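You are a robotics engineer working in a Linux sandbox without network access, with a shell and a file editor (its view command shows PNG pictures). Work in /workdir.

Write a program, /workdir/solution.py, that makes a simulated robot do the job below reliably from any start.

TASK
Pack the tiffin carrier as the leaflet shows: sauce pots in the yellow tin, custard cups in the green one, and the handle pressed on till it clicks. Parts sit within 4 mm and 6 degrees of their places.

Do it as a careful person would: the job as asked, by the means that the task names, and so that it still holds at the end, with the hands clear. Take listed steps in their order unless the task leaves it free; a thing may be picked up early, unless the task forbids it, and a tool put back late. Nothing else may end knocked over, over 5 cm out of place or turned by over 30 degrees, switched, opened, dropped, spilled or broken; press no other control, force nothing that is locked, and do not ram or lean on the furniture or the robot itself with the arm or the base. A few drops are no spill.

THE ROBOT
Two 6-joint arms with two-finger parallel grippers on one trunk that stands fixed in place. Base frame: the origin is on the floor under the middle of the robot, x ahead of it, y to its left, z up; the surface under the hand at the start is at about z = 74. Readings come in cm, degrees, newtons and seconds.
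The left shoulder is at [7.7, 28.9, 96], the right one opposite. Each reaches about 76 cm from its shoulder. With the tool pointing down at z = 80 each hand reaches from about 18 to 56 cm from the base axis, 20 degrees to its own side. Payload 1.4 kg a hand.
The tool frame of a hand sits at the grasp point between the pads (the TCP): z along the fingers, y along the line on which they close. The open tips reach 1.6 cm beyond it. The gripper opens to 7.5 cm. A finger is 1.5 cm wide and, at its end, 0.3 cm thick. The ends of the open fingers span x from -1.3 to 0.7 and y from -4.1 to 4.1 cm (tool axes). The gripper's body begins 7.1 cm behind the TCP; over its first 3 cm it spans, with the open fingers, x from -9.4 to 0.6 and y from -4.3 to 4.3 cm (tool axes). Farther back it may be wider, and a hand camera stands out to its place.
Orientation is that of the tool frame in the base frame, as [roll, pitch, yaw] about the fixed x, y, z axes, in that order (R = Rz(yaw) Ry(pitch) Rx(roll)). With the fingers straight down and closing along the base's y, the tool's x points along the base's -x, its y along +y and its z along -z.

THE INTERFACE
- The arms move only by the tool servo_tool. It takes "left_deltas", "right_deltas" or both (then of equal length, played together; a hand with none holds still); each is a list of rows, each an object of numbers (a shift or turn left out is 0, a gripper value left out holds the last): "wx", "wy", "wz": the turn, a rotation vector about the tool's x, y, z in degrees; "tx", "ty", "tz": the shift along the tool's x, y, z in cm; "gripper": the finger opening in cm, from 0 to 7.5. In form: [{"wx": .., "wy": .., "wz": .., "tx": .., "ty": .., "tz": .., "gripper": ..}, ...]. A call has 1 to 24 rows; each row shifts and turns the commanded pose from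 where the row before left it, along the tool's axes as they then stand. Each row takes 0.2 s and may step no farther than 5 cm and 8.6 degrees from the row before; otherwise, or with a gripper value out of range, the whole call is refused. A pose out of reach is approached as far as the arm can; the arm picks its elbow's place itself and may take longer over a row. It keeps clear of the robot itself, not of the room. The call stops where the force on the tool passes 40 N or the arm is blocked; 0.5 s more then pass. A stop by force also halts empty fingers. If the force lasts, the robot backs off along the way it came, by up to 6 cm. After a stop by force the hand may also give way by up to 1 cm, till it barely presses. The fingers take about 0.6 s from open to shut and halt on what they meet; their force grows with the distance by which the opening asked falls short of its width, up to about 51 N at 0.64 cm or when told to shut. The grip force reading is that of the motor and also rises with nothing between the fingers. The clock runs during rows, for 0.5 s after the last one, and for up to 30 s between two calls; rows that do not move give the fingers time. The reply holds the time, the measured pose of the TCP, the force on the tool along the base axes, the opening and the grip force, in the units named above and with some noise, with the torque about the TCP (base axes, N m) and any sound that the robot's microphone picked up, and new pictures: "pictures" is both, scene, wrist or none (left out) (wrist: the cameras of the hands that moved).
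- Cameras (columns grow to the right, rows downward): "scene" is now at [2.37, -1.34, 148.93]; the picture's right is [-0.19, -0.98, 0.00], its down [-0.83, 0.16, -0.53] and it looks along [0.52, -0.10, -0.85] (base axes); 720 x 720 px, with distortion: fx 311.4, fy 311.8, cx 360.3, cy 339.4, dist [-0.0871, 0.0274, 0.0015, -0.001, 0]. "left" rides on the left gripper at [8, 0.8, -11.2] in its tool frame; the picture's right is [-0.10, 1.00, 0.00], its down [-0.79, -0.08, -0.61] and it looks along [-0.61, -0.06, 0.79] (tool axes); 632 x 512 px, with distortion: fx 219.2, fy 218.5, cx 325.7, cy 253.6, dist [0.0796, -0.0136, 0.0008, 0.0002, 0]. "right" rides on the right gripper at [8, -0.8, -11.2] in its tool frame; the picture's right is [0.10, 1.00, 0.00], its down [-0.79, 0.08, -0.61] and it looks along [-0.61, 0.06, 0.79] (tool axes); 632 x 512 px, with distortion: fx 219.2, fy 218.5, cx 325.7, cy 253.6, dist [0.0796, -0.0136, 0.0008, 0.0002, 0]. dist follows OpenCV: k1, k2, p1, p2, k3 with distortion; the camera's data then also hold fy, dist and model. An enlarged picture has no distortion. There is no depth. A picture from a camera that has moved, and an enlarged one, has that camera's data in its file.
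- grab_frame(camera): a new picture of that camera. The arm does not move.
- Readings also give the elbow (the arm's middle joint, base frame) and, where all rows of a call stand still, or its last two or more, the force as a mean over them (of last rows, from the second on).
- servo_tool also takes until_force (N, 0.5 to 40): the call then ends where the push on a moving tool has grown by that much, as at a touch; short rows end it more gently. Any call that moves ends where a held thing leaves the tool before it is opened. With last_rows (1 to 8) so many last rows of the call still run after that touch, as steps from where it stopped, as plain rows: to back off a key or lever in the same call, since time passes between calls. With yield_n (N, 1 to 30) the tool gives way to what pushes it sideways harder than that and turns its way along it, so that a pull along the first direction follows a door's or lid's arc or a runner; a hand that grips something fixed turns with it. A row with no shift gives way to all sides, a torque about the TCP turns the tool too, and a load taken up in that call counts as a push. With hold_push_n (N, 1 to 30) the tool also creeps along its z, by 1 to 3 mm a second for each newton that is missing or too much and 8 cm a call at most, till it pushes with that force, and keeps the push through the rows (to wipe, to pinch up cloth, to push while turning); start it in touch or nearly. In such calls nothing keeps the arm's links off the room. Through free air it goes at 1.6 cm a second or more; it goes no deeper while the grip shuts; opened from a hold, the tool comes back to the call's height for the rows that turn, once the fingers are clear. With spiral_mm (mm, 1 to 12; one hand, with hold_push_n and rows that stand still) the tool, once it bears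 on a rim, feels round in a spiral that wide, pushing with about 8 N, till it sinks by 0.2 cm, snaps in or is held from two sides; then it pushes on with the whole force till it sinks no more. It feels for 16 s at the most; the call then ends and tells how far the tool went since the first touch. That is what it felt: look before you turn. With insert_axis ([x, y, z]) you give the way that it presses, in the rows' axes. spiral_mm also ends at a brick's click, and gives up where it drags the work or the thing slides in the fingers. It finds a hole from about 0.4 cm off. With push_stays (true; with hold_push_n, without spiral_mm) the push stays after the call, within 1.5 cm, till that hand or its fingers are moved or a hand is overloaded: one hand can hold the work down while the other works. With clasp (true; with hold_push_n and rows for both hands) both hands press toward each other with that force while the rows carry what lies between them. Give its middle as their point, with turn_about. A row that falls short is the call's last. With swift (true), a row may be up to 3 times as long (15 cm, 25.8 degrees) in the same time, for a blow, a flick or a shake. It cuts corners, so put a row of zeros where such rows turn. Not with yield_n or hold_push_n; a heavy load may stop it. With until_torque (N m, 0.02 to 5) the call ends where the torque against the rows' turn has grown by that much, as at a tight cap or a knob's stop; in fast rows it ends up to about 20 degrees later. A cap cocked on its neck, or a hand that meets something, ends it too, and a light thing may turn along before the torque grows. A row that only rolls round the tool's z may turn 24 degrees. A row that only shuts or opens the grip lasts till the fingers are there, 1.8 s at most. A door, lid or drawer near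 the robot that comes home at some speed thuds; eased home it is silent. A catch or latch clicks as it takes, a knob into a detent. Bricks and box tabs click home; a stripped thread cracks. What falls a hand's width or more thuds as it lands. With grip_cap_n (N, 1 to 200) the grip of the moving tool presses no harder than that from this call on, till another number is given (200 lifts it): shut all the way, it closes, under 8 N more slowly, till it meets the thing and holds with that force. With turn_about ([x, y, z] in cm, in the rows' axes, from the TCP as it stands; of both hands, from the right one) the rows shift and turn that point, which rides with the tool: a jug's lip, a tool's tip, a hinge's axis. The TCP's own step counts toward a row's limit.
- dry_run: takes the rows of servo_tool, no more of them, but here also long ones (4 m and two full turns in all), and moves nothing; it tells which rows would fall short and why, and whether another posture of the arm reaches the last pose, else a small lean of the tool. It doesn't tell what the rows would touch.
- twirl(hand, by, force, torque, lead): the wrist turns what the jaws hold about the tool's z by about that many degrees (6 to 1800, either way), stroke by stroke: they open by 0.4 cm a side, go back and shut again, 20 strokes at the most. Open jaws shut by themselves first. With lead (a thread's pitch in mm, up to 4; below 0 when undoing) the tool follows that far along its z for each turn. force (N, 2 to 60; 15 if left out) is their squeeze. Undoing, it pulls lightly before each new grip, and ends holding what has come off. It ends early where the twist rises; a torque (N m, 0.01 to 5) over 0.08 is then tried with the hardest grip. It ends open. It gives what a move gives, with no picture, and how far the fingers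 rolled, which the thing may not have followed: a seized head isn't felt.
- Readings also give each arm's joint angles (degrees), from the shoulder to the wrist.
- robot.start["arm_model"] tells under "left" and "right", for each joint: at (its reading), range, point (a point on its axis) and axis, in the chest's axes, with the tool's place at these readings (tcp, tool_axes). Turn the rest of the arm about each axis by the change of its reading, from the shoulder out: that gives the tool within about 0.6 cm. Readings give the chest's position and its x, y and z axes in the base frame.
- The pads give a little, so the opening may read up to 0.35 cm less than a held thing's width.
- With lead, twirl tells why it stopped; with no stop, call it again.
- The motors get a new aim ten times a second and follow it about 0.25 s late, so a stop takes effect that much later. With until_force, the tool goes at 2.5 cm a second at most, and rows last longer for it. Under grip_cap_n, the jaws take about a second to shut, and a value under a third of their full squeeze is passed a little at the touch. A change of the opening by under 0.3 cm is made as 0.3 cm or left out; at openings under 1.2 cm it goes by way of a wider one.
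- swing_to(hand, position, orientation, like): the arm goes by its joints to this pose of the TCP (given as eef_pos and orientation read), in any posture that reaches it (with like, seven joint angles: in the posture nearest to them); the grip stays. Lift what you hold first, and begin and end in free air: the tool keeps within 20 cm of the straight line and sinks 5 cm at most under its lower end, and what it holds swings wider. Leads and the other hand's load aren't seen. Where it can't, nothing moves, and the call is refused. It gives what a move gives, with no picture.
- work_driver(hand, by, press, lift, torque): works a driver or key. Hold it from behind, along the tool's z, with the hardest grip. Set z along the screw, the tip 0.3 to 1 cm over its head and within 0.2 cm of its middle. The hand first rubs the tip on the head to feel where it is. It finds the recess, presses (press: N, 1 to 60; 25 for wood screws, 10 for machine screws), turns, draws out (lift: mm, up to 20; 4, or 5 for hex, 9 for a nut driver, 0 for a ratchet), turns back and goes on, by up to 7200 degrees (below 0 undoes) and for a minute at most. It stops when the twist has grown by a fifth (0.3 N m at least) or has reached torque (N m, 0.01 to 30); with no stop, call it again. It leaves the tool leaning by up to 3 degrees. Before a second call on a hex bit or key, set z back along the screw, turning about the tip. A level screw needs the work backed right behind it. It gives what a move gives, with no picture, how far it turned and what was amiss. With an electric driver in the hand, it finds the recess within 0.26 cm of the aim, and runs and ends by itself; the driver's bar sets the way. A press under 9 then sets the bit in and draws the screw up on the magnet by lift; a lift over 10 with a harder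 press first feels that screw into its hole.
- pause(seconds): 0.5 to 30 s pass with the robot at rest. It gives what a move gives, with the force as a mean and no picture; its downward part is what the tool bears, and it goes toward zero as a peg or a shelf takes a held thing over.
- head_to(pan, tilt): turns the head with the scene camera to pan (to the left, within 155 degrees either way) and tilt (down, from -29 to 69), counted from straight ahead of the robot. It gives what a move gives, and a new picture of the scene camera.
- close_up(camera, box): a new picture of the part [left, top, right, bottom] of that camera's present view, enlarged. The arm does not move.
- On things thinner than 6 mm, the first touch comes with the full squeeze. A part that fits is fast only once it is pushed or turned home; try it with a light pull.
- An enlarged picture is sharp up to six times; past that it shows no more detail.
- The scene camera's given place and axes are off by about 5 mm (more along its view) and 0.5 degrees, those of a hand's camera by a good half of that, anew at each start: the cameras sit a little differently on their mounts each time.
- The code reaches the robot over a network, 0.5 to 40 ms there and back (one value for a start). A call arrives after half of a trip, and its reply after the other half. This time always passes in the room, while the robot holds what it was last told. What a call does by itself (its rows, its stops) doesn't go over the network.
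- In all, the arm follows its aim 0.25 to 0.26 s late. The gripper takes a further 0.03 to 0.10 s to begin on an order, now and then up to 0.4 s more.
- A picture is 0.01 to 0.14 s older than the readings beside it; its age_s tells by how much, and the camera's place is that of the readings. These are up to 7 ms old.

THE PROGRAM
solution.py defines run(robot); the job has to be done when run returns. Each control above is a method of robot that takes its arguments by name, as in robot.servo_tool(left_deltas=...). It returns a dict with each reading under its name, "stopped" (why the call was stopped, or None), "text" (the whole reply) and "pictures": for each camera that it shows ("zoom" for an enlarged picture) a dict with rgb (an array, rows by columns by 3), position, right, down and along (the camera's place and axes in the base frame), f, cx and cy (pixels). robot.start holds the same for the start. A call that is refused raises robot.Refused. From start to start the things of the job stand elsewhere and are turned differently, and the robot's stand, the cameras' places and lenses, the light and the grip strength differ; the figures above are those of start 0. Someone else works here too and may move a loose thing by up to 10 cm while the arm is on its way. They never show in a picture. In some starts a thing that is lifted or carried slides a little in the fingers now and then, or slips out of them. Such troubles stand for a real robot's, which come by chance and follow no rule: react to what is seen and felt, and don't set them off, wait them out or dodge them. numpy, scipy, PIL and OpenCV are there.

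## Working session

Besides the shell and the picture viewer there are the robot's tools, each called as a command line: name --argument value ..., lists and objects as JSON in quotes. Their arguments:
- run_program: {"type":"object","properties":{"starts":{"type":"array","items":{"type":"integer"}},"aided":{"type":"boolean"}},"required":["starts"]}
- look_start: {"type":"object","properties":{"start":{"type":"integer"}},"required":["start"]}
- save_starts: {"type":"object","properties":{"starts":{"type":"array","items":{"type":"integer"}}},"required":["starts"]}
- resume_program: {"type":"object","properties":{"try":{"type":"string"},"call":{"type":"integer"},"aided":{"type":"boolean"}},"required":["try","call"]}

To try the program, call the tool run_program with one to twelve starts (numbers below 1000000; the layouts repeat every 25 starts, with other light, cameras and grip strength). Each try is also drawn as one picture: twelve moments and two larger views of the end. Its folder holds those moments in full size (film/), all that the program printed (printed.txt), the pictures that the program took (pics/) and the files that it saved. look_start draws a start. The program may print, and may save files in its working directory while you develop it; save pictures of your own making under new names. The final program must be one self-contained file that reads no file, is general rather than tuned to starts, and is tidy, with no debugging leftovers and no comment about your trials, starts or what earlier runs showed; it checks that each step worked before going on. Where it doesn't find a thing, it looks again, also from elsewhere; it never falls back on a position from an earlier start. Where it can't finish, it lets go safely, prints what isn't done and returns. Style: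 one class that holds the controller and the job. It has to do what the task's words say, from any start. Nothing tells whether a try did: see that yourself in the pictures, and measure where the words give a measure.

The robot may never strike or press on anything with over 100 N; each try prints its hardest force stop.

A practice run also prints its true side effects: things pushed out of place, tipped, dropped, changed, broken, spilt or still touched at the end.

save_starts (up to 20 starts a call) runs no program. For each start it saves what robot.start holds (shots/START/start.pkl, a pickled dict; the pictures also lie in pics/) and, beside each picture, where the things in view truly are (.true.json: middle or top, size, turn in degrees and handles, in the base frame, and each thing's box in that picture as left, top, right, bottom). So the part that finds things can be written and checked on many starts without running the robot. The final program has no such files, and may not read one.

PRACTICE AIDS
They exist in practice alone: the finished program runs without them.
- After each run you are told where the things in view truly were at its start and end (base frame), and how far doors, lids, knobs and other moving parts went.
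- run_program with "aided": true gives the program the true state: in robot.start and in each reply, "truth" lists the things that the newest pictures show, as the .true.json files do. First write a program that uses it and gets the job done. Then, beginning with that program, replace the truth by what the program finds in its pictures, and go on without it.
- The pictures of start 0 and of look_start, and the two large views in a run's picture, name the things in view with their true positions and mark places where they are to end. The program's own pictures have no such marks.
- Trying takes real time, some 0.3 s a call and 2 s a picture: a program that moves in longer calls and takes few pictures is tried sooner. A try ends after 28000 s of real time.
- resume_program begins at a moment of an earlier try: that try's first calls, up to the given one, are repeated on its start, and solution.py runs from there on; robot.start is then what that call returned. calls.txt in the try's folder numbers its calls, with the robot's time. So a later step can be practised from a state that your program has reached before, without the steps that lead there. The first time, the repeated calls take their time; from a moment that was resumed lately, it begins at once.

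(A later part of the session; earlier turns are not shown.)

View /workdir/runs/019_start4/film.png

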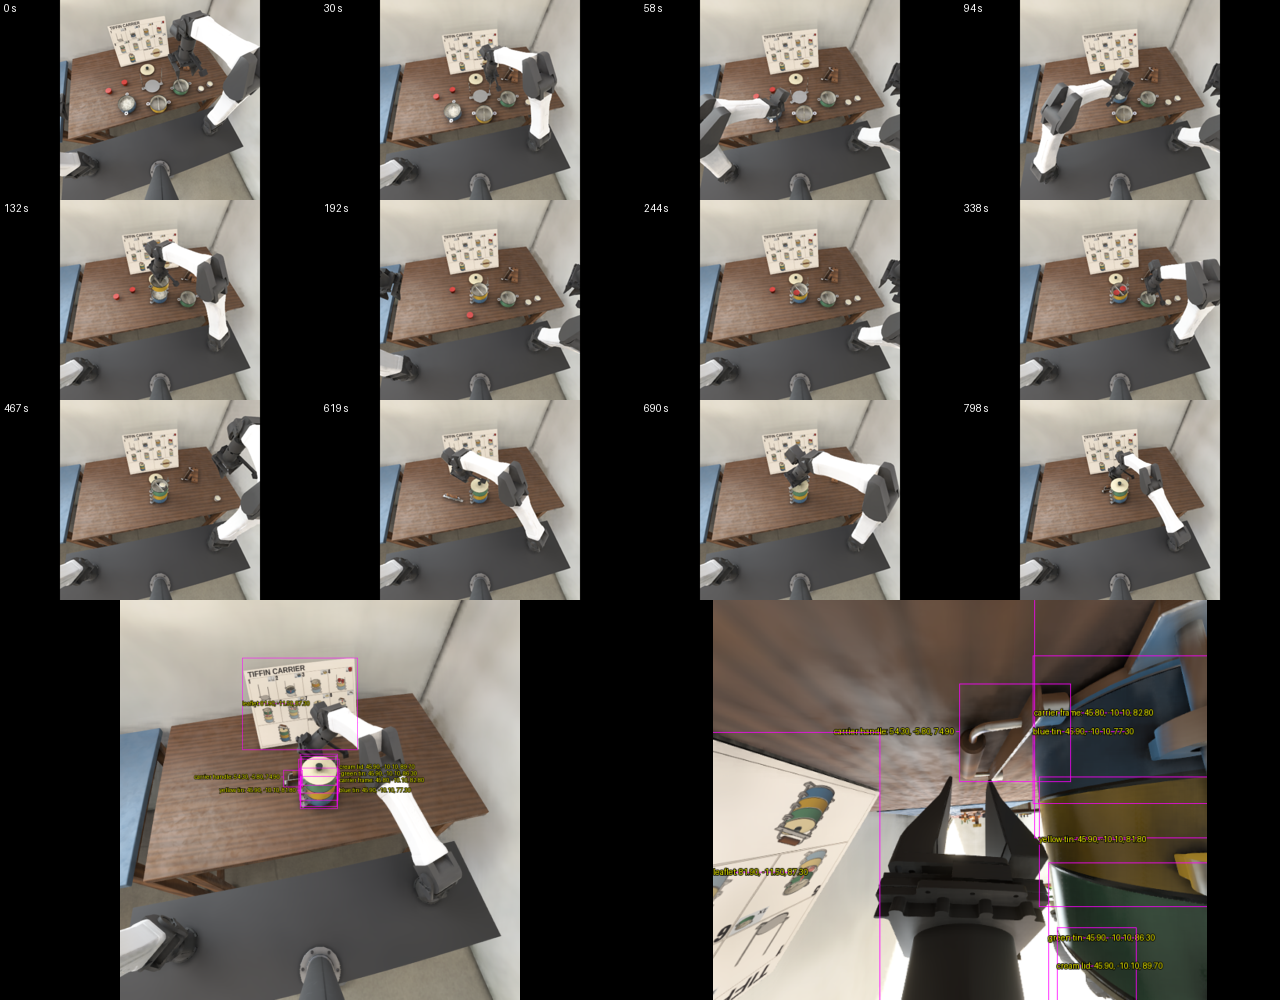

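```bash
cd /workdir; ls; wc -l src/*.py; cat build.sh; cat src/1_geometry.py src/2_shapes.py
```

```text
__pycache__
build.sh
dev
lg
mont.py
pics
runs
shots
solution.py
src
start0
tiffin.py
  121 src/1_geometry.py
  197 src/2_shapes.py
  186 src/3_matching.py
  260 src/4_motion.py
  296 src/5_seeing.py
  147 src/6_planning.py
  226 src/7_job.py
 1433 total
#!/bin/sh
cd /workdir; cat src/[0-9]*.py > tiffin.py
"""Packs the tiffin carrier in the leaflet's order and presses its handle on.

Lengths are in cm and angles in degrees. A pose is a 4 x 4 matrix. A part's own frame lies in the middle
of its underside, with z up and x along the line of the rods. The world is what the scene camera sees;
the hands' errors against it are estimated from the pictures as the job goes on.
"""
import contextlib
import itertools
import math

import cv2
import numpy as np
from numpy.linalg import inv, norm
from scipy.spatial import ConvexHull
from scipy.spatial.transform import Rotation

X, Y, Z = np.eye(3)

SIDE = {"left": 1, "right": -1}
UPPER_ARM, FOREARM, ELBOW_BEND, WRIST = 26.4, 25.224, 13.79, 7.4
TCP_FROM_WRIST = np.array([4.4, 0.0, 16.64])
JOINT_MIN = np.array([-100.0, -80.0, 26.0, -88.0, 15.0, -118.0])
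JOINT_MAX = np.array([100.0, 110.0, 165.0, 88.0, 165.0, 118.0])
STICK_SLIP = np.array([0.05, 0.08, 0.1, 0.3, 0.08, 0.08])
PARKED = np.array([-45.0, -14.0, 94.0, 82.0, 90.0, 0.0])

ROD_X, ROD_TOP, FRAME_FLOOR = 6.8, 17.7, 0.75
TIN_PITCH, TIN_FLOOR, TIN_RIM, LUG_BOTTOM = 4.5, 0.8, 5.0, 3.2
SLOT_X = 2.65
GRIP_Z, GRIP_RADIUS, HANDLE_RESTS = 4.8, 1.0, 16.9
REGRASP_COST = 2.0
STEPS = ("blue tin", "yellow tin", "first pot", "second pot", "green tin", "first cup", "second cup", "lid", "handle")
HOLDER = {"pot": "yellow tin", "cup": "green tin"}
TINS = ("blue tin", "yellow tin", "green tin")
KIND = {"frame": "frame", "blue tin": "rice tin", "yellow tin": "tin", "first pot": "pot", "second pot": "pot",
        "green tin": "tin", "first cup": "cup", "second cup": "cup", "lid": "lid", "handle": "handle",
        "peg board": "board"}


# ---------------------------------------------------------------- poses and the arms' geometry

def unit(v):
    return v / norm(v, axis=-1, keepdims=True)


def pose(rotation, position=(0, 0, 0)):
    m = np.eye(4)
    m[:3, :3], m[:3, 3] = rotation, position
    return m


def shift(v):
    return pose(np.eye(3), v)


def turn(axis, degrees):
    return pose(cv2.Rodrigues(axis * math.radians(degrees))[0])


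def apply(m, points):
    return points @ m[:3, :3].T + m[:3, 3]


def change(a, b, point=np.zeros(3)):
    """Shift of a body's point and turn of the body, in world axes, from pose a to pose b."""
    spin = Rotation.from_matrix(b[:3, :3] @ a[:3, :3].T).as_rotvec(degrees=True)
    return np.r_[apply(b, point) - apply(a, point), spin]


def changed(a, step, point=np.zeros(3)):
    """The pose that lies this change away from a."""
    pivot = apply(a, point)
    return shift(pivot + step[:3]) @ turn(step[3:], 1) @ shift(-pivot) @ a


def yaw(m):
    return math.degrees(math.atan2(m[1, 0], m[0, 0]))


def lean(m):
    return math.degrees(math.acos(min(1.0, max(-1.0, m[2, 2]))))


def shoulder(hand):
    return np.array([6.0, 30.0 * SIDE[hand], 96.0])


def forward(hand, q):
    """The tool's pose at the joint angles q."""
    side = SIDE[hand]
    angles = np.radians([q[1], q[1] + q[2] - ELBOW_BEND, q[1] + q[2] + q[3]])
    links = np.array([UPPER_ARM, FOREARM, WRIST])
    wrist = [2 + links @ np.sin(angles), 0, links @ np.cos(angles)]
    return (shift(shoulder(hand)) @ turn(Z, -side * q[0]) @ shift(wrist) @ turn(Y, q[1] + q[2] + q[3])
            @ turn(X, side * (90 - q[4])) @ turn(Z, -side * q[5]) @ shift(TCP_FROM_WRIST))


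def backward(hand, tool):
    """The elbow-up joint angles for a tool pose, regardless of their limits; None where it is out of reach."""
    side = SIDE[hand]
    x, y, z = apply(tool, -TCP_FROM_WRIST) - shoulder(hand)
    azimuth = math.degrees(math.atan2(y, x))
    r = turn(Z, -azimuth) @ tool
    pitch = math.atan2(r[0, 2], r[2, 2]) % (2 * math.pi)
    out, up = math.hypot(x, y) - 2 - WRIST * math.sin(pitch), z - WRIST * math.cos(pitch)
    cosine = (out ** 2 + up ** 2 - UPPER_ARM ** 2 - FOREARM ** 2) / (2 * UPPER_ARM * FOREARM)
    if abs(cosine) > 1:
        return None
    elbow = math.acos(cosine)
    upper = math.atan2(out, up) - math.atan2(FOREARM * math.sin(elbow), UPPER_ARM + FOREARM * cosine)
    upper, elbow, pitch, swing, roll = np.degrees(
        [upper, elbow, pitch, math.asin(np.clip(-r[1, 2], -1, 1)), math.atan2(r[1, 0], r[1, 1])])
    elbow += ELBOW_BEND
    return np.array([-side * azimuth, upper, elbow, pitch - upper - elbow, 90 - side * swing, -side * roll])


def dead_band(q):
    """About how far a joint's aim has to be turned back before friction lets the joint follow."""
    return np.array([0.62, 1.6 + 0.9 * math.sin(math.radians(q[1])), 1.8, 1.3, 1.2, 1.0])


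# ---------------------------------------------------------------- models of the parts and of the hand
# An edge sample is a row of: point (3), tangent (3), radius of the rod whose outline it is, contrast
# (-1: brighter inside, 1: darker inside, 0: either) and where it shows (1: near side, -1: far side, 0: both).

def ring(radius, z, count, x=0.0, contrast=0, side=0):
    angles = (np.arange(count) + 0.5) * 2 * np.pi / count
    out = np.c_[np.cos(angles), np.sin(angles), np.zeros(count)]
    return np.c_[radius * out + [x, 0, z], np.cross(Z, out), np.tile([0, contrast, side], (count, 1))]


def line(a, b, count, contrast=0, radius=0.0):
    a, b = np.array(a, float), np.array(b, float)
    share = (np.arange(count)[:, None] + 0.5) / count
    return np.c_[a + share * (b - a), np.tile(np.r_[unit(b - a), radius, contrast, 0], (count, 1))]


def polyline(corners, counts, contrast=0):
    return np.vstack([line(a, b, count, contrast) for a, b, count in zip(corners, corners[1:], counts)])


def flanks(a, b, radius, count, contrast=0):
    return np.vstack([line(a, b, count, contrast, radius), line(b, a, count, contrast, radius)])


def hoops(radius, heights, x=0.0, count=None):
    return np.vstack([ring(radius, z, count or int(14 * radius) + 4, x)[:, :3] for z in heights])


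def lattice(xs, ys, zs):
    return np.array(list(itertools.product(xs, ys, zs)), float)


def solid(points):
    """The planes that bound the points' convex hull."""
    return np.unique(np.round(ConvexHull(points).equations, 4), axis=0)


def drum(radius, bottom, top, x=0.0):
    return hoops(radius, (bottom, top), x, 24 if radius > 3 else 12)


def shape(edges, pieces, cloud, symmetry=180, bowls=()):
    """Edges to match, convex pieces that hide things (bowls: those open on top) and a cloud to keep clear of."""
    cloud = np.vstack(cloud)
    centre = (cloud.min(0) + cloud.max(0)) / 2
    return {"edges": np.vstack(edges), "pieces": pieces, "solids": [solid(piece) for piece in pieces], "bowls": bowls,
            "cloud": cloud, "centre": centre, "size": norm(cloud - centre, axis=1).max(),
            "turns": range(0, 360, symmetry)}


def moved_edges(m, edges):
    return np.c_[apply(m, edges[:, :3]), edges[:, 3:6] @ m[:3, :3].T, edges[:, 6:]]


def assembly(parts):
    """One shape made of several, given as pairs of shape and pose."""
    pieces, bowls = [], []
    for model, place in parts:
        bowls += [len(pieces) + index for index in model["bowls"]]
        pieces += [apply(place, piece) for piece in model["pieces"]]
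    return shape([moved_edges(place, model["edges"]) for model, place in parts], pieces,
                 [apply(place, model["cloud"]) for model, place in parts], bowls=bowls)


def tin_shape(divided):
    edges = [ring(5.23, 4.72, 70, contrast=-1, side=-1), ring(5.3, 5.02, 70, contrast=-1, side=1),
             ring(5.53, 4.87, 50, side=1), ring(5.5, 4.98, 50, side=-1), ring(5.5, 0.52, 40, side=1),
             flanks([0, 0, 0.8], [0, 0, 4.4], 5.5, 8)]
    pieces, cloud = [drum(5.35, 0.5, 4.87)], [hoops(5.5, (0.5, 2, 3.5, 5)), hoops(5.2, (2, 3.5, 5))]
    for s in (-1, 1):
        edges += [ring(1.1, 4.22, 24, s * ROD_X), ring(0.43, 4.22, 16, s * ROD_X, contrast=1),
                  ring(1.1, 3.24, 12, s * ROD_X, side=1)]
        pieces.append(drum(1.1, 3.24, 4.22, s * ROD_X))
        cloud.append(hoops(1.1, (3.2, 4.2), s * ROD_X))
        if divided:
            edges.append(line([0.14 * s, -4.9 * s, 3.2], [0.14 * s, 4.9 * s, 3.2], 20, contrast=-1))
            cloud.append(lattice([0.14 * s], np.linspace(-5, 5, 21), (2, 3.2)))
    return shape(edges, pieces, cloud, bowls=[0])


def frame_shape():
    edges, pieces = [ring(5.4, 0.55, 70, contrast=-1)], [drum(5.38, 0, 0.55)]
    cloud = [hoops(radius, [0.5]) for radius in (1.5, 3.5, 5.4)]
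    for s in (-1, 1):
        tab = np.array([[5.6, -1.07, 0.42], [7.87, -1.07, 0.42], [7.87, 1.07, 0.42], [5.6, 1.07, 0.42]]) * [s, s, 1]
        edges += [polyline(tab, (6, 6, 6), contrast=-1), ring(0.2, 17.45, 8, s * ROD_X, side=-1),
                  flanks([s * ROD_X, 0, 1], [s * ROD_X, 0, 17.2], 0.28, 30)]
        pieces += [drum(0.25, 0, 17.4, s * ROD_X), np.vstack([tab * [1, 1, 0], tab * [1, 1, 0.95]])]
        cloud += [tab * [1, 1, 0], hoops(0.3, np.linspace(0.5, ROD_TOP, 36), s * ROD_X, 4)]
    return shape(edges, pieces, cloud)


def pot_shape():
    edges = [ring(2.0, 2.9, 40, side=1), ring(2.1, 2.85, 40, side=-1), ring(1.81, 0.05, 40, side=1),
             ring(2.1, 2.1, 30, side=1), flanks([0, 0, 2.2], [0, 0, 2.75], 2.1, 4),
             flanks([0, 0, 0.2], [0, 0, 2], 1.87, 6)]
    return shape(edges, [drum(2.05, 2.2, 2.8), drum(1.75, 0, 2.2)], [hoops(2.1, (0, 1.5, 2.9)), hoops(1, [2.9])], 15)


def cup_shape():
    edges = [ring(2.11, 2.7, 50), ring(1.77, 0.4, 30, side=1), ring(2.07, 2.42, 36, contrast=-1, side=1),
             ring(2.07, 2.03, 36, contrast=1, side=1), flanks([0, 0, 1.2], [0, 0, 2.6], 2.05, 6)]
    return shape(edges, [drum(1.95, 1, 2.65), drum(1.5, 0, 1)], [hoops(2.1, (0, 1.5, 2.7)), hoops(1, [2.7])], 15)


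def lid_shape():
    edges = [ring(5.5, 0.87, 90, contrast=-1), ring(1.07, 2.97, 24, contrast=1, side=-1),
             ring(1.0, 1.36, 24, contrast=1, side=1), flanks([0, 0, 1.5], [0, 0, 2.9], 1.04, 6)]
    cloud = [hoops(5.5, (0, 0.9)), hoops(3.5, [1.0]), hoops(1.05, (1.5, 3.2))]
    return shape(edges, [drum(0.9, 1, 3.1), drum(5.4, 0, 0.8)], cloud, 15)


def handle_shape():
    length, width, under, over = 7.7, 0.72, 1.39, 1.67
    along = shift(Z * GRIP_Z) @ turn(Y, 90)
    edges = [flanks([-3.75, 0, GRIP_Z], [3.75, 0, GRIP_Z], GRIP_RADIUS, 14)]
    pieces = [lattice((-length, length), (-width, width), (under, over)),
              apply(along, drum(GRIP_RADIUS - 0.03, -4.05, 4.05))]
    cloud = [lattice(np.linspace(-length, length, 31), (-width, width), (under, over)),
             apply(along, hoops(GRIP_RADIUS, np.linspace(-4, 4, 13), count=12))]
    for s in (-1, 1):
        edges += [line([-length, s * width, z], [length, s * width, z], 14) for z in (under, over)]
        edges += [line([s * length, -width, z], [s * length, width, z], 3) for z in (under, over)]
        end = moved_edges(along, ring(0.79, s * 4.05, 10))
        wire = np.array([[5.72, 0, 1.8], [5.72, 0, 3.65], [5.57, 0, 4.23], [5.15, 0, 4.65], [4.57, 0, GRIP_Z],
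                         [4.1, 0, GRIP_Z]]) * [s, 1, 1]
        edges += [flanks(a, b, 0.2, count, contrast=-1) for a, b, count in zip(wire, wire[1:], (8, 2, 2, 2, 2))]
        edges += [end, ring(0.64, -0.03, 20, s * ROD_X), flanks([s * ROD_X, 0, 0.1], [s * ROD_X, 0, 1.3], 0.64, 5)]
        pieces.append(drum(0.62, 0, under, s * ROD_X))
        cloud += [hoops(0.65, (0, 0.7), s * ROD_X), wire, lattice([5.72 * s], [0], (2.4, 3))]
    return shape(edges, pieces, cloud)


def board_shape():
    top = np.array([[8.5, -2.5, 1], [8.5, 2.5, 1], [-8.5, 2.5, 1], [-8.5, -2.5, 1], [8.5, -2.5, 1]])
    edges = [polyline(top, (10, 30, 10, 30))]
    edges += [flanks([s * ROD_X, 0, 1.1], [s * ROD_X, 0, 2.2], 0.25, 4) for s in (-1, 1)]
    cloud = [lattice(np.linspace(-8.5, 8.5, 35), np.linspace(-2.5, 2.5, 11), [1]), top * [1, 1, 0]]
    cloud += [hoops(0.25, (1.6, 2.3), s * ROD_X) for s in (-1, 1)]
    return shape(edges, [lattice((-8.5, 8.5), (-2.5, 2.5), (0, 0.95))], cloud)


def finger_outline(opening):
    """The edges of both fingers as the hand's camera sees them, in the tool's frame."""
    corners = np.array([[-4.47, 0.19, -2.86], [-1.63, 0, 0.29], [-0.44, 0, 1.6], [0.53, 0.03, 1.6], [0.6, 0.27, 1.6],
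                        [0.62, 0.74, -1.15], [0.62, 1.79, -3.63]]) + Y * opening / 2
    edges = [polyline(corners * [1, s, 1], (14, 7, 4, 3, 10, 14)) for s in (-1, 1)]
    return shape(edges, [], [corners, corners * [1, -1, 1]])


def hand_pieces(hand, opening):
    """Corners of the convex pieces of a hand: the fingers' sections, body, wrist, camera stalk and camera."""
    sections = [(1.6, -0.44, 0.3), (-1.15, -2.9, 0.75), (-4, -6.3, 2.0), (-5, -9, 2.3), (-7.1, -9.4, 2.3)]
    layers = [lattice((back, 0.6), (opening / 2, opening / 2 + thick), [z]) for z, back, thick in sections]
    pieces = [np.vstack(pair) * [1, s, 1] for s in (-1, 1) for pair in zip(layers, layers[1:])]
    y = 0.8 * SIDE[hand]
    return pieces + [lattice((-9.4, 0.6), (-4.3, 4.3), (-10.5, -7.1)), hoops(4.2, (-28, -10.5), -4.4, 10),
                     lattice((-1, 7), (y - 0.7, y + 0.7), (-13, -11.3)),
                     lattice((6.4, 10), (y - 1.6, y + 1.6), (-13.3, -9.7))]


def pinch(x, y, lowest, heading, tilt):
    """A tool pose with its pads over (x, y), its tips down to lowest and its fingers leaning towards heading."""
    tool = turn(Z, heading) @ turn(Y, 180 - tilt)
    pad = apply(tool, np.array([-0.15, 0, 0.8]))
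    tip = apply(tool, np.array([[-0.44, 0, 1.6], [0.6, 0, 1.6]]))[:, 2].min()
    return shift([x - pad[0], y - pad[1], lowest - tip]) @ tool


def grasps(kind):
    """The ways to hold a kind of part: tool pose in the part's frame, width, play on each side, force, cost."""
    def grasp(tool, width, play, force, cost):
        return {"tool": tool, "width": width, "play": play, "force": force, "cost": cost}

    def wall(lowest, cost):
        return [grasp(turn(Z, -s * 8) @ pinch(0, s * 5.35, lowest, 0, tilt), 0.3, 0.9, 200, cost + abs(tilt) / 25)
                for s in (-1, 1) for tilt in (0, 10, 20, 30, 40)]

    tilts = (-8, 0, 8, 16, 25, 35, 45, 52)
    if kind == "rice tin":
        return wall(3.7, 0)
    if kind == "tin":
        return wall(2.6, 2) + [grasp(pinch(0, 0, 1.5, 90, tilt), 0.3, 1.0, 200, abs(tilt - 15) / 25)
                               for tilt in (0, 8, 16, 25, 35, 45)]
    if kind in ("pot", "cup"):
        lowest, force = (1.45, 15) if kind == "pot" else (1.25, 10)
        return [grasp(pinch(0, 0, lowest, 0, tilt), 4.2, 0.7, force, (tilt / 22) ** 2) for tilt in tilts]
    if kind == "lid":
        return [grasp(pinch(0, 0, 1.6, 0, tilt), 2.1, 1.0, 40, abs(tilt - 10) / 25) for tilt in tilts]
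    if kind == "frame":
        return [grasp(pinch(ROD_X, 0, 12.5, heading, tilt), 0.6, 1.2, 200, abs(tilt - 16) / 25)
                for heading in (-90, 90) for tilt in (8, 16, 25, 35)]
    return [grasp(shift(Z * GRIP_Z) @ turn(X, roll) @ pinch(0, 0, -0.6, 0, tilt), 2.0, 0.6, 200,
                  abs(roll) / 60 + abs(tilt) / 25)
            for roll in (0, -30, 30, -60, 60, -70, 70, -80, 80, -90, 90) for tilt in (0, 15, 30, 45)]
```

```bash
cd /workdir; cat src/3_matching.py src/4_motion.py
```

```text
# ---------------------------------------------------------------- matching models with pictures

def picture_pose(picture):
    return pose(np.c_[picture["right"], picture["down"], picture["along"]], picture["position"])


def pixels(picture, points):
    """Where points, given in the camera's frame, show in the picture."""
    depth = np.maximum(points[..., 2], 0.1)
    x, y = points[..., 0] / depth, points[..., 1] / depth
    if picture.get("dist") is not None:
        k1, k2, p1, p2, k3 = picture["dist"]
        r2 = x * x + y * y
        gain = 1 + r2 * (k1 + r2 * (k2 + r2 * k3))
        x, y = x * gain + 2 * p1 * x * y + p2 * (r2 + 2 * x * x), y * gain + p1 * (r2 + 2 * y * y) + 2 * p2 * x * y
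    return np.stack([picture["f"] * x + picture["cx"], picture.get("fy", picture["f"]) * y + picture["cy"]], -1)


def sample(image, uv):
    uv = uv.astype(np.float32)
    return cv2.remap(image, uv[..., 0], uv[..., 1], cv2.INTER_LINEAR, borderMode=cv2.BORDER_REPLICATE)


def view_of(picture, camera):
    """An undistorted picture, smoothed for finding edges, with its camera's pose in the world."""
    image = cv2.GaussianBlur(picture["rgb"].astype(np.float32), (0, 0), 0.9)
    return {"image": image, "camera": camera, "f": picture["f"], "cx": picture["cx"], "cy": picture["cy"]}


def stitch(pictures):
    """One picture made of close-ups that were taken from the same camera pose."""
    f = pictures[0]["f"]
    lows = np.array([-np.array([p["cx"], p["cy"]]) * f / p["f"] for p in pictures])
    highs = lows + [(np.array(p["rgb"].shape[1::-1]) - 1) * f / p["f"] for p in pictures]
    size = (highs.max(0) - lows.min(0)).astype(int)
    rgb = None
    for picture, low in zip(pictures, lows - lows.min(0)):
        warp = np.c_[np.eye(2) * f / picture["f"], low]
        border = cv2.BORDER_REPLICATE if rgb is None else cv2.BORDER_TRANSPARENT
        rgb = cv2.warpAffine(picture["rgb"], warp, tuple(size), dst=rgb, borderMode=border)
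    return {"rgb": rgb, "f": f, "cx": -lows[:, 0].min(), "cy": -lows[:, 1].min()}


def hidden(points, eye, model):
    """Which points a model hides from the eye, both given in the model's frame; a camera's own housing hides none."""
    out = np.zeros(len(points), bool)
    way, far = unit(eye - points), norm(eye - points, axis=1)
    for index, planes in enumerate(model["solids"]):
        if (planes[:, :3] @ eye + planes[:, 3]).max() < 1.5:
            continue
        rate = way @ planes[:, :3].T
        crossing = -(points @ planes[:, :3].T + planes[:, 3] + 0.03) / np.where(abs(rate) < 1e-9, 1e-9, rate)
        leave = np.where(rate >= 0, crossing, np.inf)
        enter = np.maximum(np.where(rate < 0, crossing, -np.inf).max(1), 0)
        hit = np.minimum(leave.min(1), far) - enter > 0.05
        if index in model["bowls"]:
            hit &= (enter > 0) | (planes[leave.argmin(1), 2] < 0.99)
        out |= hit
    return out


def in_sight(view, points, blockers):
    """Which world points lie inside the picture and behind none of the blockers, pairs of model and pose."""
    seen = apply(inv(view["camera"]), points)
    uv = pixels(view, seen)
    ok = (seen[:, 2] > 1) & (uv > 3).all(1) & (uv < np.array(view["image"].shape[1::-1]) - 4).all(1)
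    eye = view["camera"][:3, 3]
    rays = unit(points - eye)
    for model, place in blockers:
        near = ok & (norm(np.cross(rays, apply(place, model["centre"]) - eye), axis=1) < model["size"] + 0.5)
        if near.any():
            back = inv(place)
            ok[near] = ~hidden(apply(back, points[near]), apply(back, eye), model)
    return ok


def outline(view, model, place, blockers=()):
    """The model's edge samples that show in the view: world points, pixels, normals in the picture, contrasts."""
    edges = model["edges"]
    tangents, radii = edges[:, 3:6], edges[:, 6:7]
    to_eye = apply(inv(place), view["camera"][:3, 3]) - edges[:, :3]
    across = to_eye - tangents * (to_eye * tangents).sum(1, keepdims=True)
    share = np.clip(radii / norm(across, axis=1, keepdims=True), 0, 1)
    across = unit(across)
    points = apply(place, edges[:, :3] + radii * (share * across + np.sqrt(1 - share ** 2) * np.cross(tangents, across)))
    ok = edges[:, 8] * (np.cross(tangents, Z) * to_eye).sum(1) >= 0
    ok[ok] = in_sight(view, points[ok], [(model, place), *blockers])
    points, to_camera = points[ok], inv(view["camera"])
    uv = pixels(view, apply(to_camera, points))
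    ahead = pixels(view, apply(to_camera, points + 0.01 * tangents[ok] @ place[:3, :3].T))
    return points, uv, unit(ahead - uv + 1e-9)[:, ::-1] * [-1, 1], edges[ok, 7]


def edge_strength(gradient, contrast):
    return np.where(contrast != 0, np.maximum(contrast * gradient.mean(-1), 0), np.sqrt((gradient ** 2).mean(-1)))


def nearest_edges(view, uv, normals, contrasts, reach):
    """For each sample, the offset along its normal to the likeliest edge within reach pixels, and a weight."""
    offsets = np.arange(-reach - 2, reach + 3)
    rays = uv[:, None] + offsets[:, None] * normals[:, None]
    sideways = normals[:, None, ::-1] * [1.5, -1.5]
    profile = sum(sample(view["image"], rays + s * sideways) for s in (-1, 0, 1)) / 3
    strength = edge_strength((profile[:, 2:] - profile[:, :-2]) / 2, contrasts[:, None])
    before, peak, after = strength[:, :-2], strength[:, 1:-1], strength[:, 2:]
    weight = np.where((peak >= before) & (peak > after) & (peak > 2), peak / (peak + 8), 0)
    best = np.arange(len(uv)), (weight * np.exp(-(offsets[2:-2] / reach) ** 2)).argmax(1)
    fraction = 0.5 * (before - after)[best] / np.minimum((before - 2 * peak + after)[best], -1e-6)
    return offsets[2:-2][best[1]] + np.clip(fraction, -0.5, 0.5), weight[best]


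def slide(view, model, place, radius, blockers=()):
    """Slides the model across the view, by up to radius, to where its outline meets the most edges."""
    _, uv, normals, contrasts = outline(view, model, place, blockers)
    ray = apply(inv(view["camera"]) @ place, model["centre"])
    reach = radius * view["f"] / ray[2]
    step = max(2, round(reach / 22))
    steps = np.arange(-round(reach / step), round(reach / step) + 1) * step
    if step not in view:
        view[step] = np.gradient(cv2.GaussianBlur(view["image"], (0, 0), 0.6 * step), axis=(0, 1))
    down, right = view[step]
    score = np.zeros((len(steps), len(steps)))
    for (u, v), normal, contrast in zip(np.round(uv).astype(int), normals, contrasts):
        window = np.ix_(np.clip(v + steps, 0, down.shape[0] - 1), np.clip(u + steps, 0, down.shape[1] - 1))
        strength = edge_strength(normal[0] * right[window] + normal[1] * down[window], contrast)
        score += strength / (strength + 10 / step)
    row, column = np.unravel_index(score.argmax(), score.shape)
    moved = np.array([steps[column], steps[row], 0]) * ray[2] / view["f"]
    return shift(view["camera"][:3, :3] @ moved) @ place


def fit(view, model, guess, spread, blockers=(), reaches=(10, 7, 5, 3, 3), start=None):
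    """Fits the model's edges to the view, near a guess whose six errors have the given spread.

    Returns the pose, the share of edge samples that were met and the information that the view holds on the pose.
    """
    place = guess if start is None else start
    prior = np.diag(1 / np.array(spread, float) ** 2)
    for reach in reaches:
        points, uv, normals, contrasts = outline(view, model, place, blockers)
        if len(points) < 20:
            return guess, 0.0, np.zeros((6, 6))
        offsets, weights = nearest_edges(view, uv, normals, contrasts, reach)
        seen = apply(inv(view["camera"]), points)
        slope = np.c_[normals, -(normals * seen[:, :2]).sum(1) / seen[:, 2]] * view["f"] / seen[:, 2:]
        slope = slope @ view["camera"][:3, :3].T
        jacobian = np.c_[slope, np.radians(np.cross(points - apply(place, model["centre"]), slope))]
        pull, step = prior @ change(place, guess, model["centre"]), np.zeros(6)
        for scale in (reach / 2, reach / 4, reach / 5):
            trust = weights / (1 + ((offsets - jacobian @ step) / scale) ** 2) ** 2 / (reach / 3) ** 2
            information = jacobian.T @ (trust[:, None] * jacobian)
            step = np.linalg.solve(information + prior, jacobian.T @ (trust * offsets) + pull)
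        place = changed(place, step, model["centre"])
    return place, np.mean((abs(offsets - jacobian @ step) < 1.2) & (weights > 0.2)), information


def agreement(view, model, place, blockers=()):
    """How well the model's edges lie on edges of the view, from 0 to 1, without any fitting."""
    _, uv, normals, contrasts = outline(view, model, place, blockers)
    if len(uv) < 20:
        return 0.0
    offsets, weights = nearest_edges(view, uv, normals, contrasts, 4)
    return np.mean(weights * np.exp(-(offsets / 3) ** 2))


def peaks(score, apart, count):
    """Rows and columns of the highest maxima of a score that lie apart from each other."""
    score = score.copy()
    for _ in range(count):
        row, column = np.unravel_index(score.argmax(), score.shape)
        yield row, column
        cv2.circle(score, (int(column), int(row)), int(apart), float(score.min()), -1)


def circle_score(image, radius):
    """For each pixel, how much of a circle of this radius around it lies on edges."""
    down, across = np.gradient(cv2.GaussianBlur(image, (0, 0), 1.0), axis=(0, 1))
    score = np.zeros(image.shape[:2], np.float32)
    for angle in np.linspace(0, np.pi, 18, endpoint=False):
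        c, s = math.cos(angle), math.sin(angle)
        strength = np.sqrt(((c * down + s * across) ** 2).mean(-1))
        for sign in (-1, 1):
            score += np.roll(strength / (strength + 6), (round(sign * radius * c), round(sign * radius * s)), (0, 1))
    return score


def body_of(pieces):
    """A hand, with what it holds, as convex pieces for measuring gaps and for hiding things."""
    solids = [solid(piece) for piece in pieces]
    corners = np.vstack(pieces)
    centre = (corners.min(0) + corners.max(0)) / 2
    return {"solids": solids, "bowls": (), "planes": np.vstack(solids), "corners": corners, "centre": centre,
            "firsts": np.cumsum([0] + [len(planes) for planes in solids[:-1]]),
            "size": norm(corners - centre, axis=1).max(), "low": corners.min(0) - 3, "high": corners.max(0) + 3}


def gap(body, tool, cloud):
    """The gap between a body at a tool pose and a cloud of points, up to 3."""
    points = (cloud - tool[:3, 3]) @ tool[:3, :3]
    points = points[((points > body["low"]) & (points < body["high"])).all(1)]
    if not len(points):
        return 3.0
    heights = body["planes"][:, :3] @ points.T + body["planes"][:, 3:]
    return min(3.0, np.maximum.reduceat(heights, body["firsts"]).min())


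class TiffinPacker:
    """The arms' controller and the job. A step that goes wrong raises RuntimeError and is then tried anew."""

    def __init__(self, robot):
        self.robot = robot
        self.reply = robot.start
        self.lenses = dict(robot.start["pictures"])
        self.shapes = {"frame": frame_shape(), "rice tin": tin_shape(False), "tin": tin_shape(True),
                       "pot": pot_shape(), "cup": cup_shape(), "lid": lid_shape(), "handle": handle_shape(),
                       "board": board_shape()}
        self.bodies = {}
        self.arms = {}
        for hand in SIDE:
            read = self.read_joints(hand)
            self.arms[hand] = {
                "aim": read, "way": np.ones(6), "friction": np.ones(6), "opening": 7.5,
                "mount": inv(forward(hand, read)) @ picture_pose(self.lenses[hand]),
                "error": np.zeros(9), "covariance": np.diag([2.0] * 3 + [3.0] * 3 + [0.7] * 3) ** 2, "seen at": None}
        self.levelling = np.eye(4)
        self.table = 74.0
        self.table_edge = np.array([30.0, -62.0])
        self.backdrop = np.zeros((0, 3))
        self.places = {}
        self.packed = {}
        self.held = None
        self.attempts = []
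        self.clicked = False

    # ------------------------------------------------------------ moving the arms

    def read_joints(self, hand):
        rotation = Rotation.from_euler("xyz", self.reply[hand + "_orientation"], degrees=True).as_matrix()
        q = backward(hand, pose(rotation, self.reply[hand + "_eef_pos"]))
        return np.delete(self.reply[hand + "_joint angles"], 2) if q is None else q

    def tool(self, hand, q=None):
        """Where the tool truly is at these joint readings, or at the present ones."""
        error = self.arms[hand]["error"]
        return shift(error[6:]) @ forward(hand, (self.read_joints(hand) if q is None else q) + error[:6])

    def joints(self, hand, tool):
        """The joint readings that put the tool truly at a pose; None where the arm cannot."""
        error = self.arms[hand]["error"]
        q = backward(hand, shift(-error[6:]) @ tool)
        if q is None:
            return None
        q -= error[:6]
        return q if ((q > JOINT_MIN) & (q < JOINT_MAX)).all() else None

    def jacobian(self, hand, point):
        """How a point of the tool shifts, and how the tool turns, for a degree of each joint."""
        q = self.read_joints(hand)
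        return np.column_stack([change(self.tool(hand, q), self.tool(hand, q + step), point) for step in np.eye(6)])

    def servo(self, hand, rows, **options):
        self.reply = self.robot.servo_tool(**{hand + "_deltas": rows}, **options)
        trouble = self.reply["stopped"] or self.reply.get(hand + " hand out of reach, approached as far as the arm can")
        if trouble:
            self.arms[hand]["aim"] = self.read_joints(hand)
            if "left the tool" in trouble:
                self.held = None
            raise RuntimeError(f"the {hand} arm was stopped: {trouble}")

    def aim(self, hand, aims):
        """Sends the arm's aim through these joint angles, in rows of an allowed length."""
        arm, todo, rows = self.arms[hand], [*aims, aims[-1]], []
        last = arm["aim"]
        while todo:
            step = change(np.eye(4), inv(forward(hand, last)) @ forward(hand, todo[0]))
            if norm(step[:3]) > 4.5 or norm(step[3:]) > 8:
                todo.insert(0, (last + todo[0]) / 2)
                continue
            rows.append(dict(zip(("tx", "ty", "tz", "wx", "wy", "wz"), step.tolist())))
            last = todo.pop(0)
            if len(rows) == 24 or not todo:
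                self.servo(hand, rows)
                arm["aim"], rows = last, []

    def follow(self, hand, path):
        """Takes the joint readings along a path, leading each joint by what its friction holds back."""
        arm, aims = self.arms[hand], []
        reached = self.read_joints(hand)
        lead = np.clip(arm["aim"] - reached, -8, 8)
        for target in path:
            turning = (target - reached) * arm["way"] < -0.06
            arm["way"] = np.where(turning, -arm["way"], arm["way"])
            lead = lead + turning * arm["way"] * arm["friction"] * dead_band(target)
            reached = np.where((target - reached) * arm["way"] > 0, target, reached)
            aims.append(np.clip(reached + lead, JOINT_MIN - [5, 5, 10, 0, 5, 0], JOINT_MAX))
        self.aim(hand, aims)

    def line(self, hand, start, end, step=1.0):
        """The joint path along a straight line between two tool poses; None where it leaves the arm's reach."""
        whole = change(start, end)
        count = max(1, math.ceil(max(norm(whole[:3]), norm(whole[3:]) / 3) / step))
        path = [self.joints(hand, changed(start, whole * k / count)) for k in range(1, count + 1)]
        return None if any(q is None for q in path) else path

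    def go_straight(self, hand, end, step=1.0):
        path = self.line(hand, self.tool(hand), end, step)
        if path is None:
            raise RuntimeError(f"the {hand} arm cannot reach its aim")
        self.follow(hand, path)

    def nudge(self, hand, rest, jacobian):
        """Makes a small correction with those joints whose sticking spoils it least, and learns their friction."""
        arm, before = self.arms[hand], self.read_joints(hand)
        steps = [np.linalg.pinv(jacobian * used) @ rest for used in itertools.product((0, 1), repeat=6)]

        def spoilt(step):
            slip = STICK_SLIP * (abs(step) > 1e-6) * np.where(step * arm["way"] < 0, 1.6, 1) + 0.1 * abs(step)
            return norm(rest - jacobian @ step) ** 2 + norm(jacobian * slip) ** 2

        step, way = min(steps[1:], key=spoilt), arm["way"]
        self.follow(hand, [before + step])
        short = (before + step - self.read_joints(hand)) * arm["way"] * (way != arm["way"])
        arm["friction"] = np.clip(arm["friction"] + 0.6 * short / dead_band(before), 0.4, 1.6)

    def settle(self, hand, end, tolerance):
        """Corrects the tool's pose until it, or the part it holds, is within the tolerance."""
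        point = apply(self.held["hold"], self.model(self.held["name"])["centre"]) if self.held else np.zeros(3)
        weights = np.array([1, 1, 0.7, 0.05, 0.05, 0.1])
        for _ in range(6):
            rest = weights * change(self.tool(hand), end, point)
            if norm(rest) < tolerance:
                break
            if norm(rest) > 1:
                self.go_straight(hand, end, 1.5)
            else:
                self.nudge(hand, rest, weights[:, None] * self.jacobian(hand, point))

    def set_opening(self, hand, opening):
        self.arms[hand]["opening"] = opening
        if abs(self.reply[hand + "_opening"] - opening) > 0.15:
            self.servo(hand, [{"gripper": opening}] * 2, grip_cap_n=200)

    # ------------------------------------------------------------ finding a clear way

    def model(self, name):
        return self.shapes[KIND[name]]

    def book(self, name, place):
        """Makes a part one with the frame, at a pose against it; None takes it out again."""
        self.packed = {key: value for key, value in {**self.packed, name: place}.items() if value is not None}
        self.places.pop(name, None)
        self.shapes["frame"] = assembly([(frame_shape(), np.eye(4))]
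                                        + [(self.model(key), value) for key, value in self.packed.items()])

    def standing(self, *but):
        """Name and pose of every known thing that is not in a hand; what is packed counts as part of the frame."""
        return [(name, place) for name, place in self.places.items() if name not in but]

    def cloud(self, *but):
        return np.vstack([self.backdrop] + [apply(place, self.model(name)["cloud"])
                                            for name, place in self.standing(*but)])

    def body(self, hand, opening):
        key = hand, round(opening, 1)
        if key not in self.bodies:
            self.bodies[key] = body_of(hand_pieces(*key))
        return self.bodies[key]

    def room_gaps(self, body, tool):
        """A body's gaps to the table and to the wall beside the table."""
        low = apply(tool, body["corners"]).min(0)
        return low[2] - self.table, low[1] - (self.table_edge[1] - 3)

    def sweep(self, hand, start, end):
        """A joint path between two tool poses that keeps a held part upright."""
        a, b = self.joints(hand, start), self.joints(hand, end)
        count = math.ceil(max(norm(start[:3, 3] - end[:3, 3]) / 2, abs(b - a).max() / 5, 1))
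        path = []
        for share in (1 - np.cos(np.arange(1, count + 1) * np.pi / count)) / 2:
            q = a + share * (b - a)
            if self.held and self.held["name"] != "handle":
                tool = self.tool(hand, q)
                up = unit((1 - share) * start[2, :3] + share * end[2, :3])
                q = self.joints(hand, changed(tool, np.r_[0, 0, 0, np.degrees(np.cross(tool[:3, :3] @ up, Z))]))
                if q is None:
                    return None
            path.append(q)
        return path

    def raised(self, hand, tool, height):
        """The tool pose raised by a height, and drawn in towards the shoulder where the reach demands it."""
        inward = unit((shoulder(hand) - tool[:3, 3]) * [1, 1, 0])
        for back in (0, 3, 6, 10, 15) if height else (0,):
            via = shift(height * Z + back * inward) @ tool
            if self.joints(hand, shift(-inward * (height > 0)) @ via) is not None:
                return via
        return None

    def travel(self, hand, end, margin=2.5):
        """Takes the tool to a pose by the way that best keeps the margin: up, across and down."""
        start, cloud = self.tool(hand), self.cloud()
        pieces = hand_pieces(hand, self.arms[hand]["opening"])
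        if self.held:
            pieces += [apply(self.held["hold"], piece) for piece in self.model(self.held["name"])["pieces"]]
        body = body_of(pieces)

        def room(tool):
            return min(gap(body, tool, cloud), *self.room_gaps(body, tool))

        tightest = min(room(start), room(end), 1.0) - 0.5

        def leg(path):
            if path is None:
                return math.inf, path
            tools = [self.tool(hand, q) for q in path]
            gaps = np.array([room(tool) for tool in tools])
            if gaps.min() < tightest:
                return math.inf, path
            folded = np.maximum(np.array(path)[:, 2] - 140, 0) / 5
            return 10 * (np.maximum(margin - gaps, 0) ** 3).sum() + (folded ** 2).sum(), path

        ups, downs = [], []
        for height in (0, 4, 8, 13, 19):
            via = self.raised(hand, start, height)
            if via is not None:
                ups.append((height, via, *leg(self.line(hand, start, via, 1.5))))
            via = self.raised(hand, end, height)
            if via is not None:
                downs.append((height, via, *leg(self.line(hand, via, end, 1.5))))
        least, best = math.inf, None
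        for (rise, top, up_cost, up), (fall, over, down_cost, down) in itertools.product(ups, downs):
            cost = rise + fall + up_cost + down_cost
            if cost < least:
                across_cost, across = leg(self.sweep(hand, top, over))
                if cost + across_cost < least:
                    least, best = cost + across_cost, up + across + down
        if best is None:
            raise RuntimeError(f"the {hand} arm has no clear way")
        self.follow(hand, best)

    def park(self, hand, swing=0.0):
        """Takes an empty hand out of the scene camera's sight."""
        q = PARKED + [swing, 0, 0, 0, 0, 0]
        if abs(self.read_joints(hand) - q).max() > 5:
            self.travel(hand, self.tool(hand, q))
```

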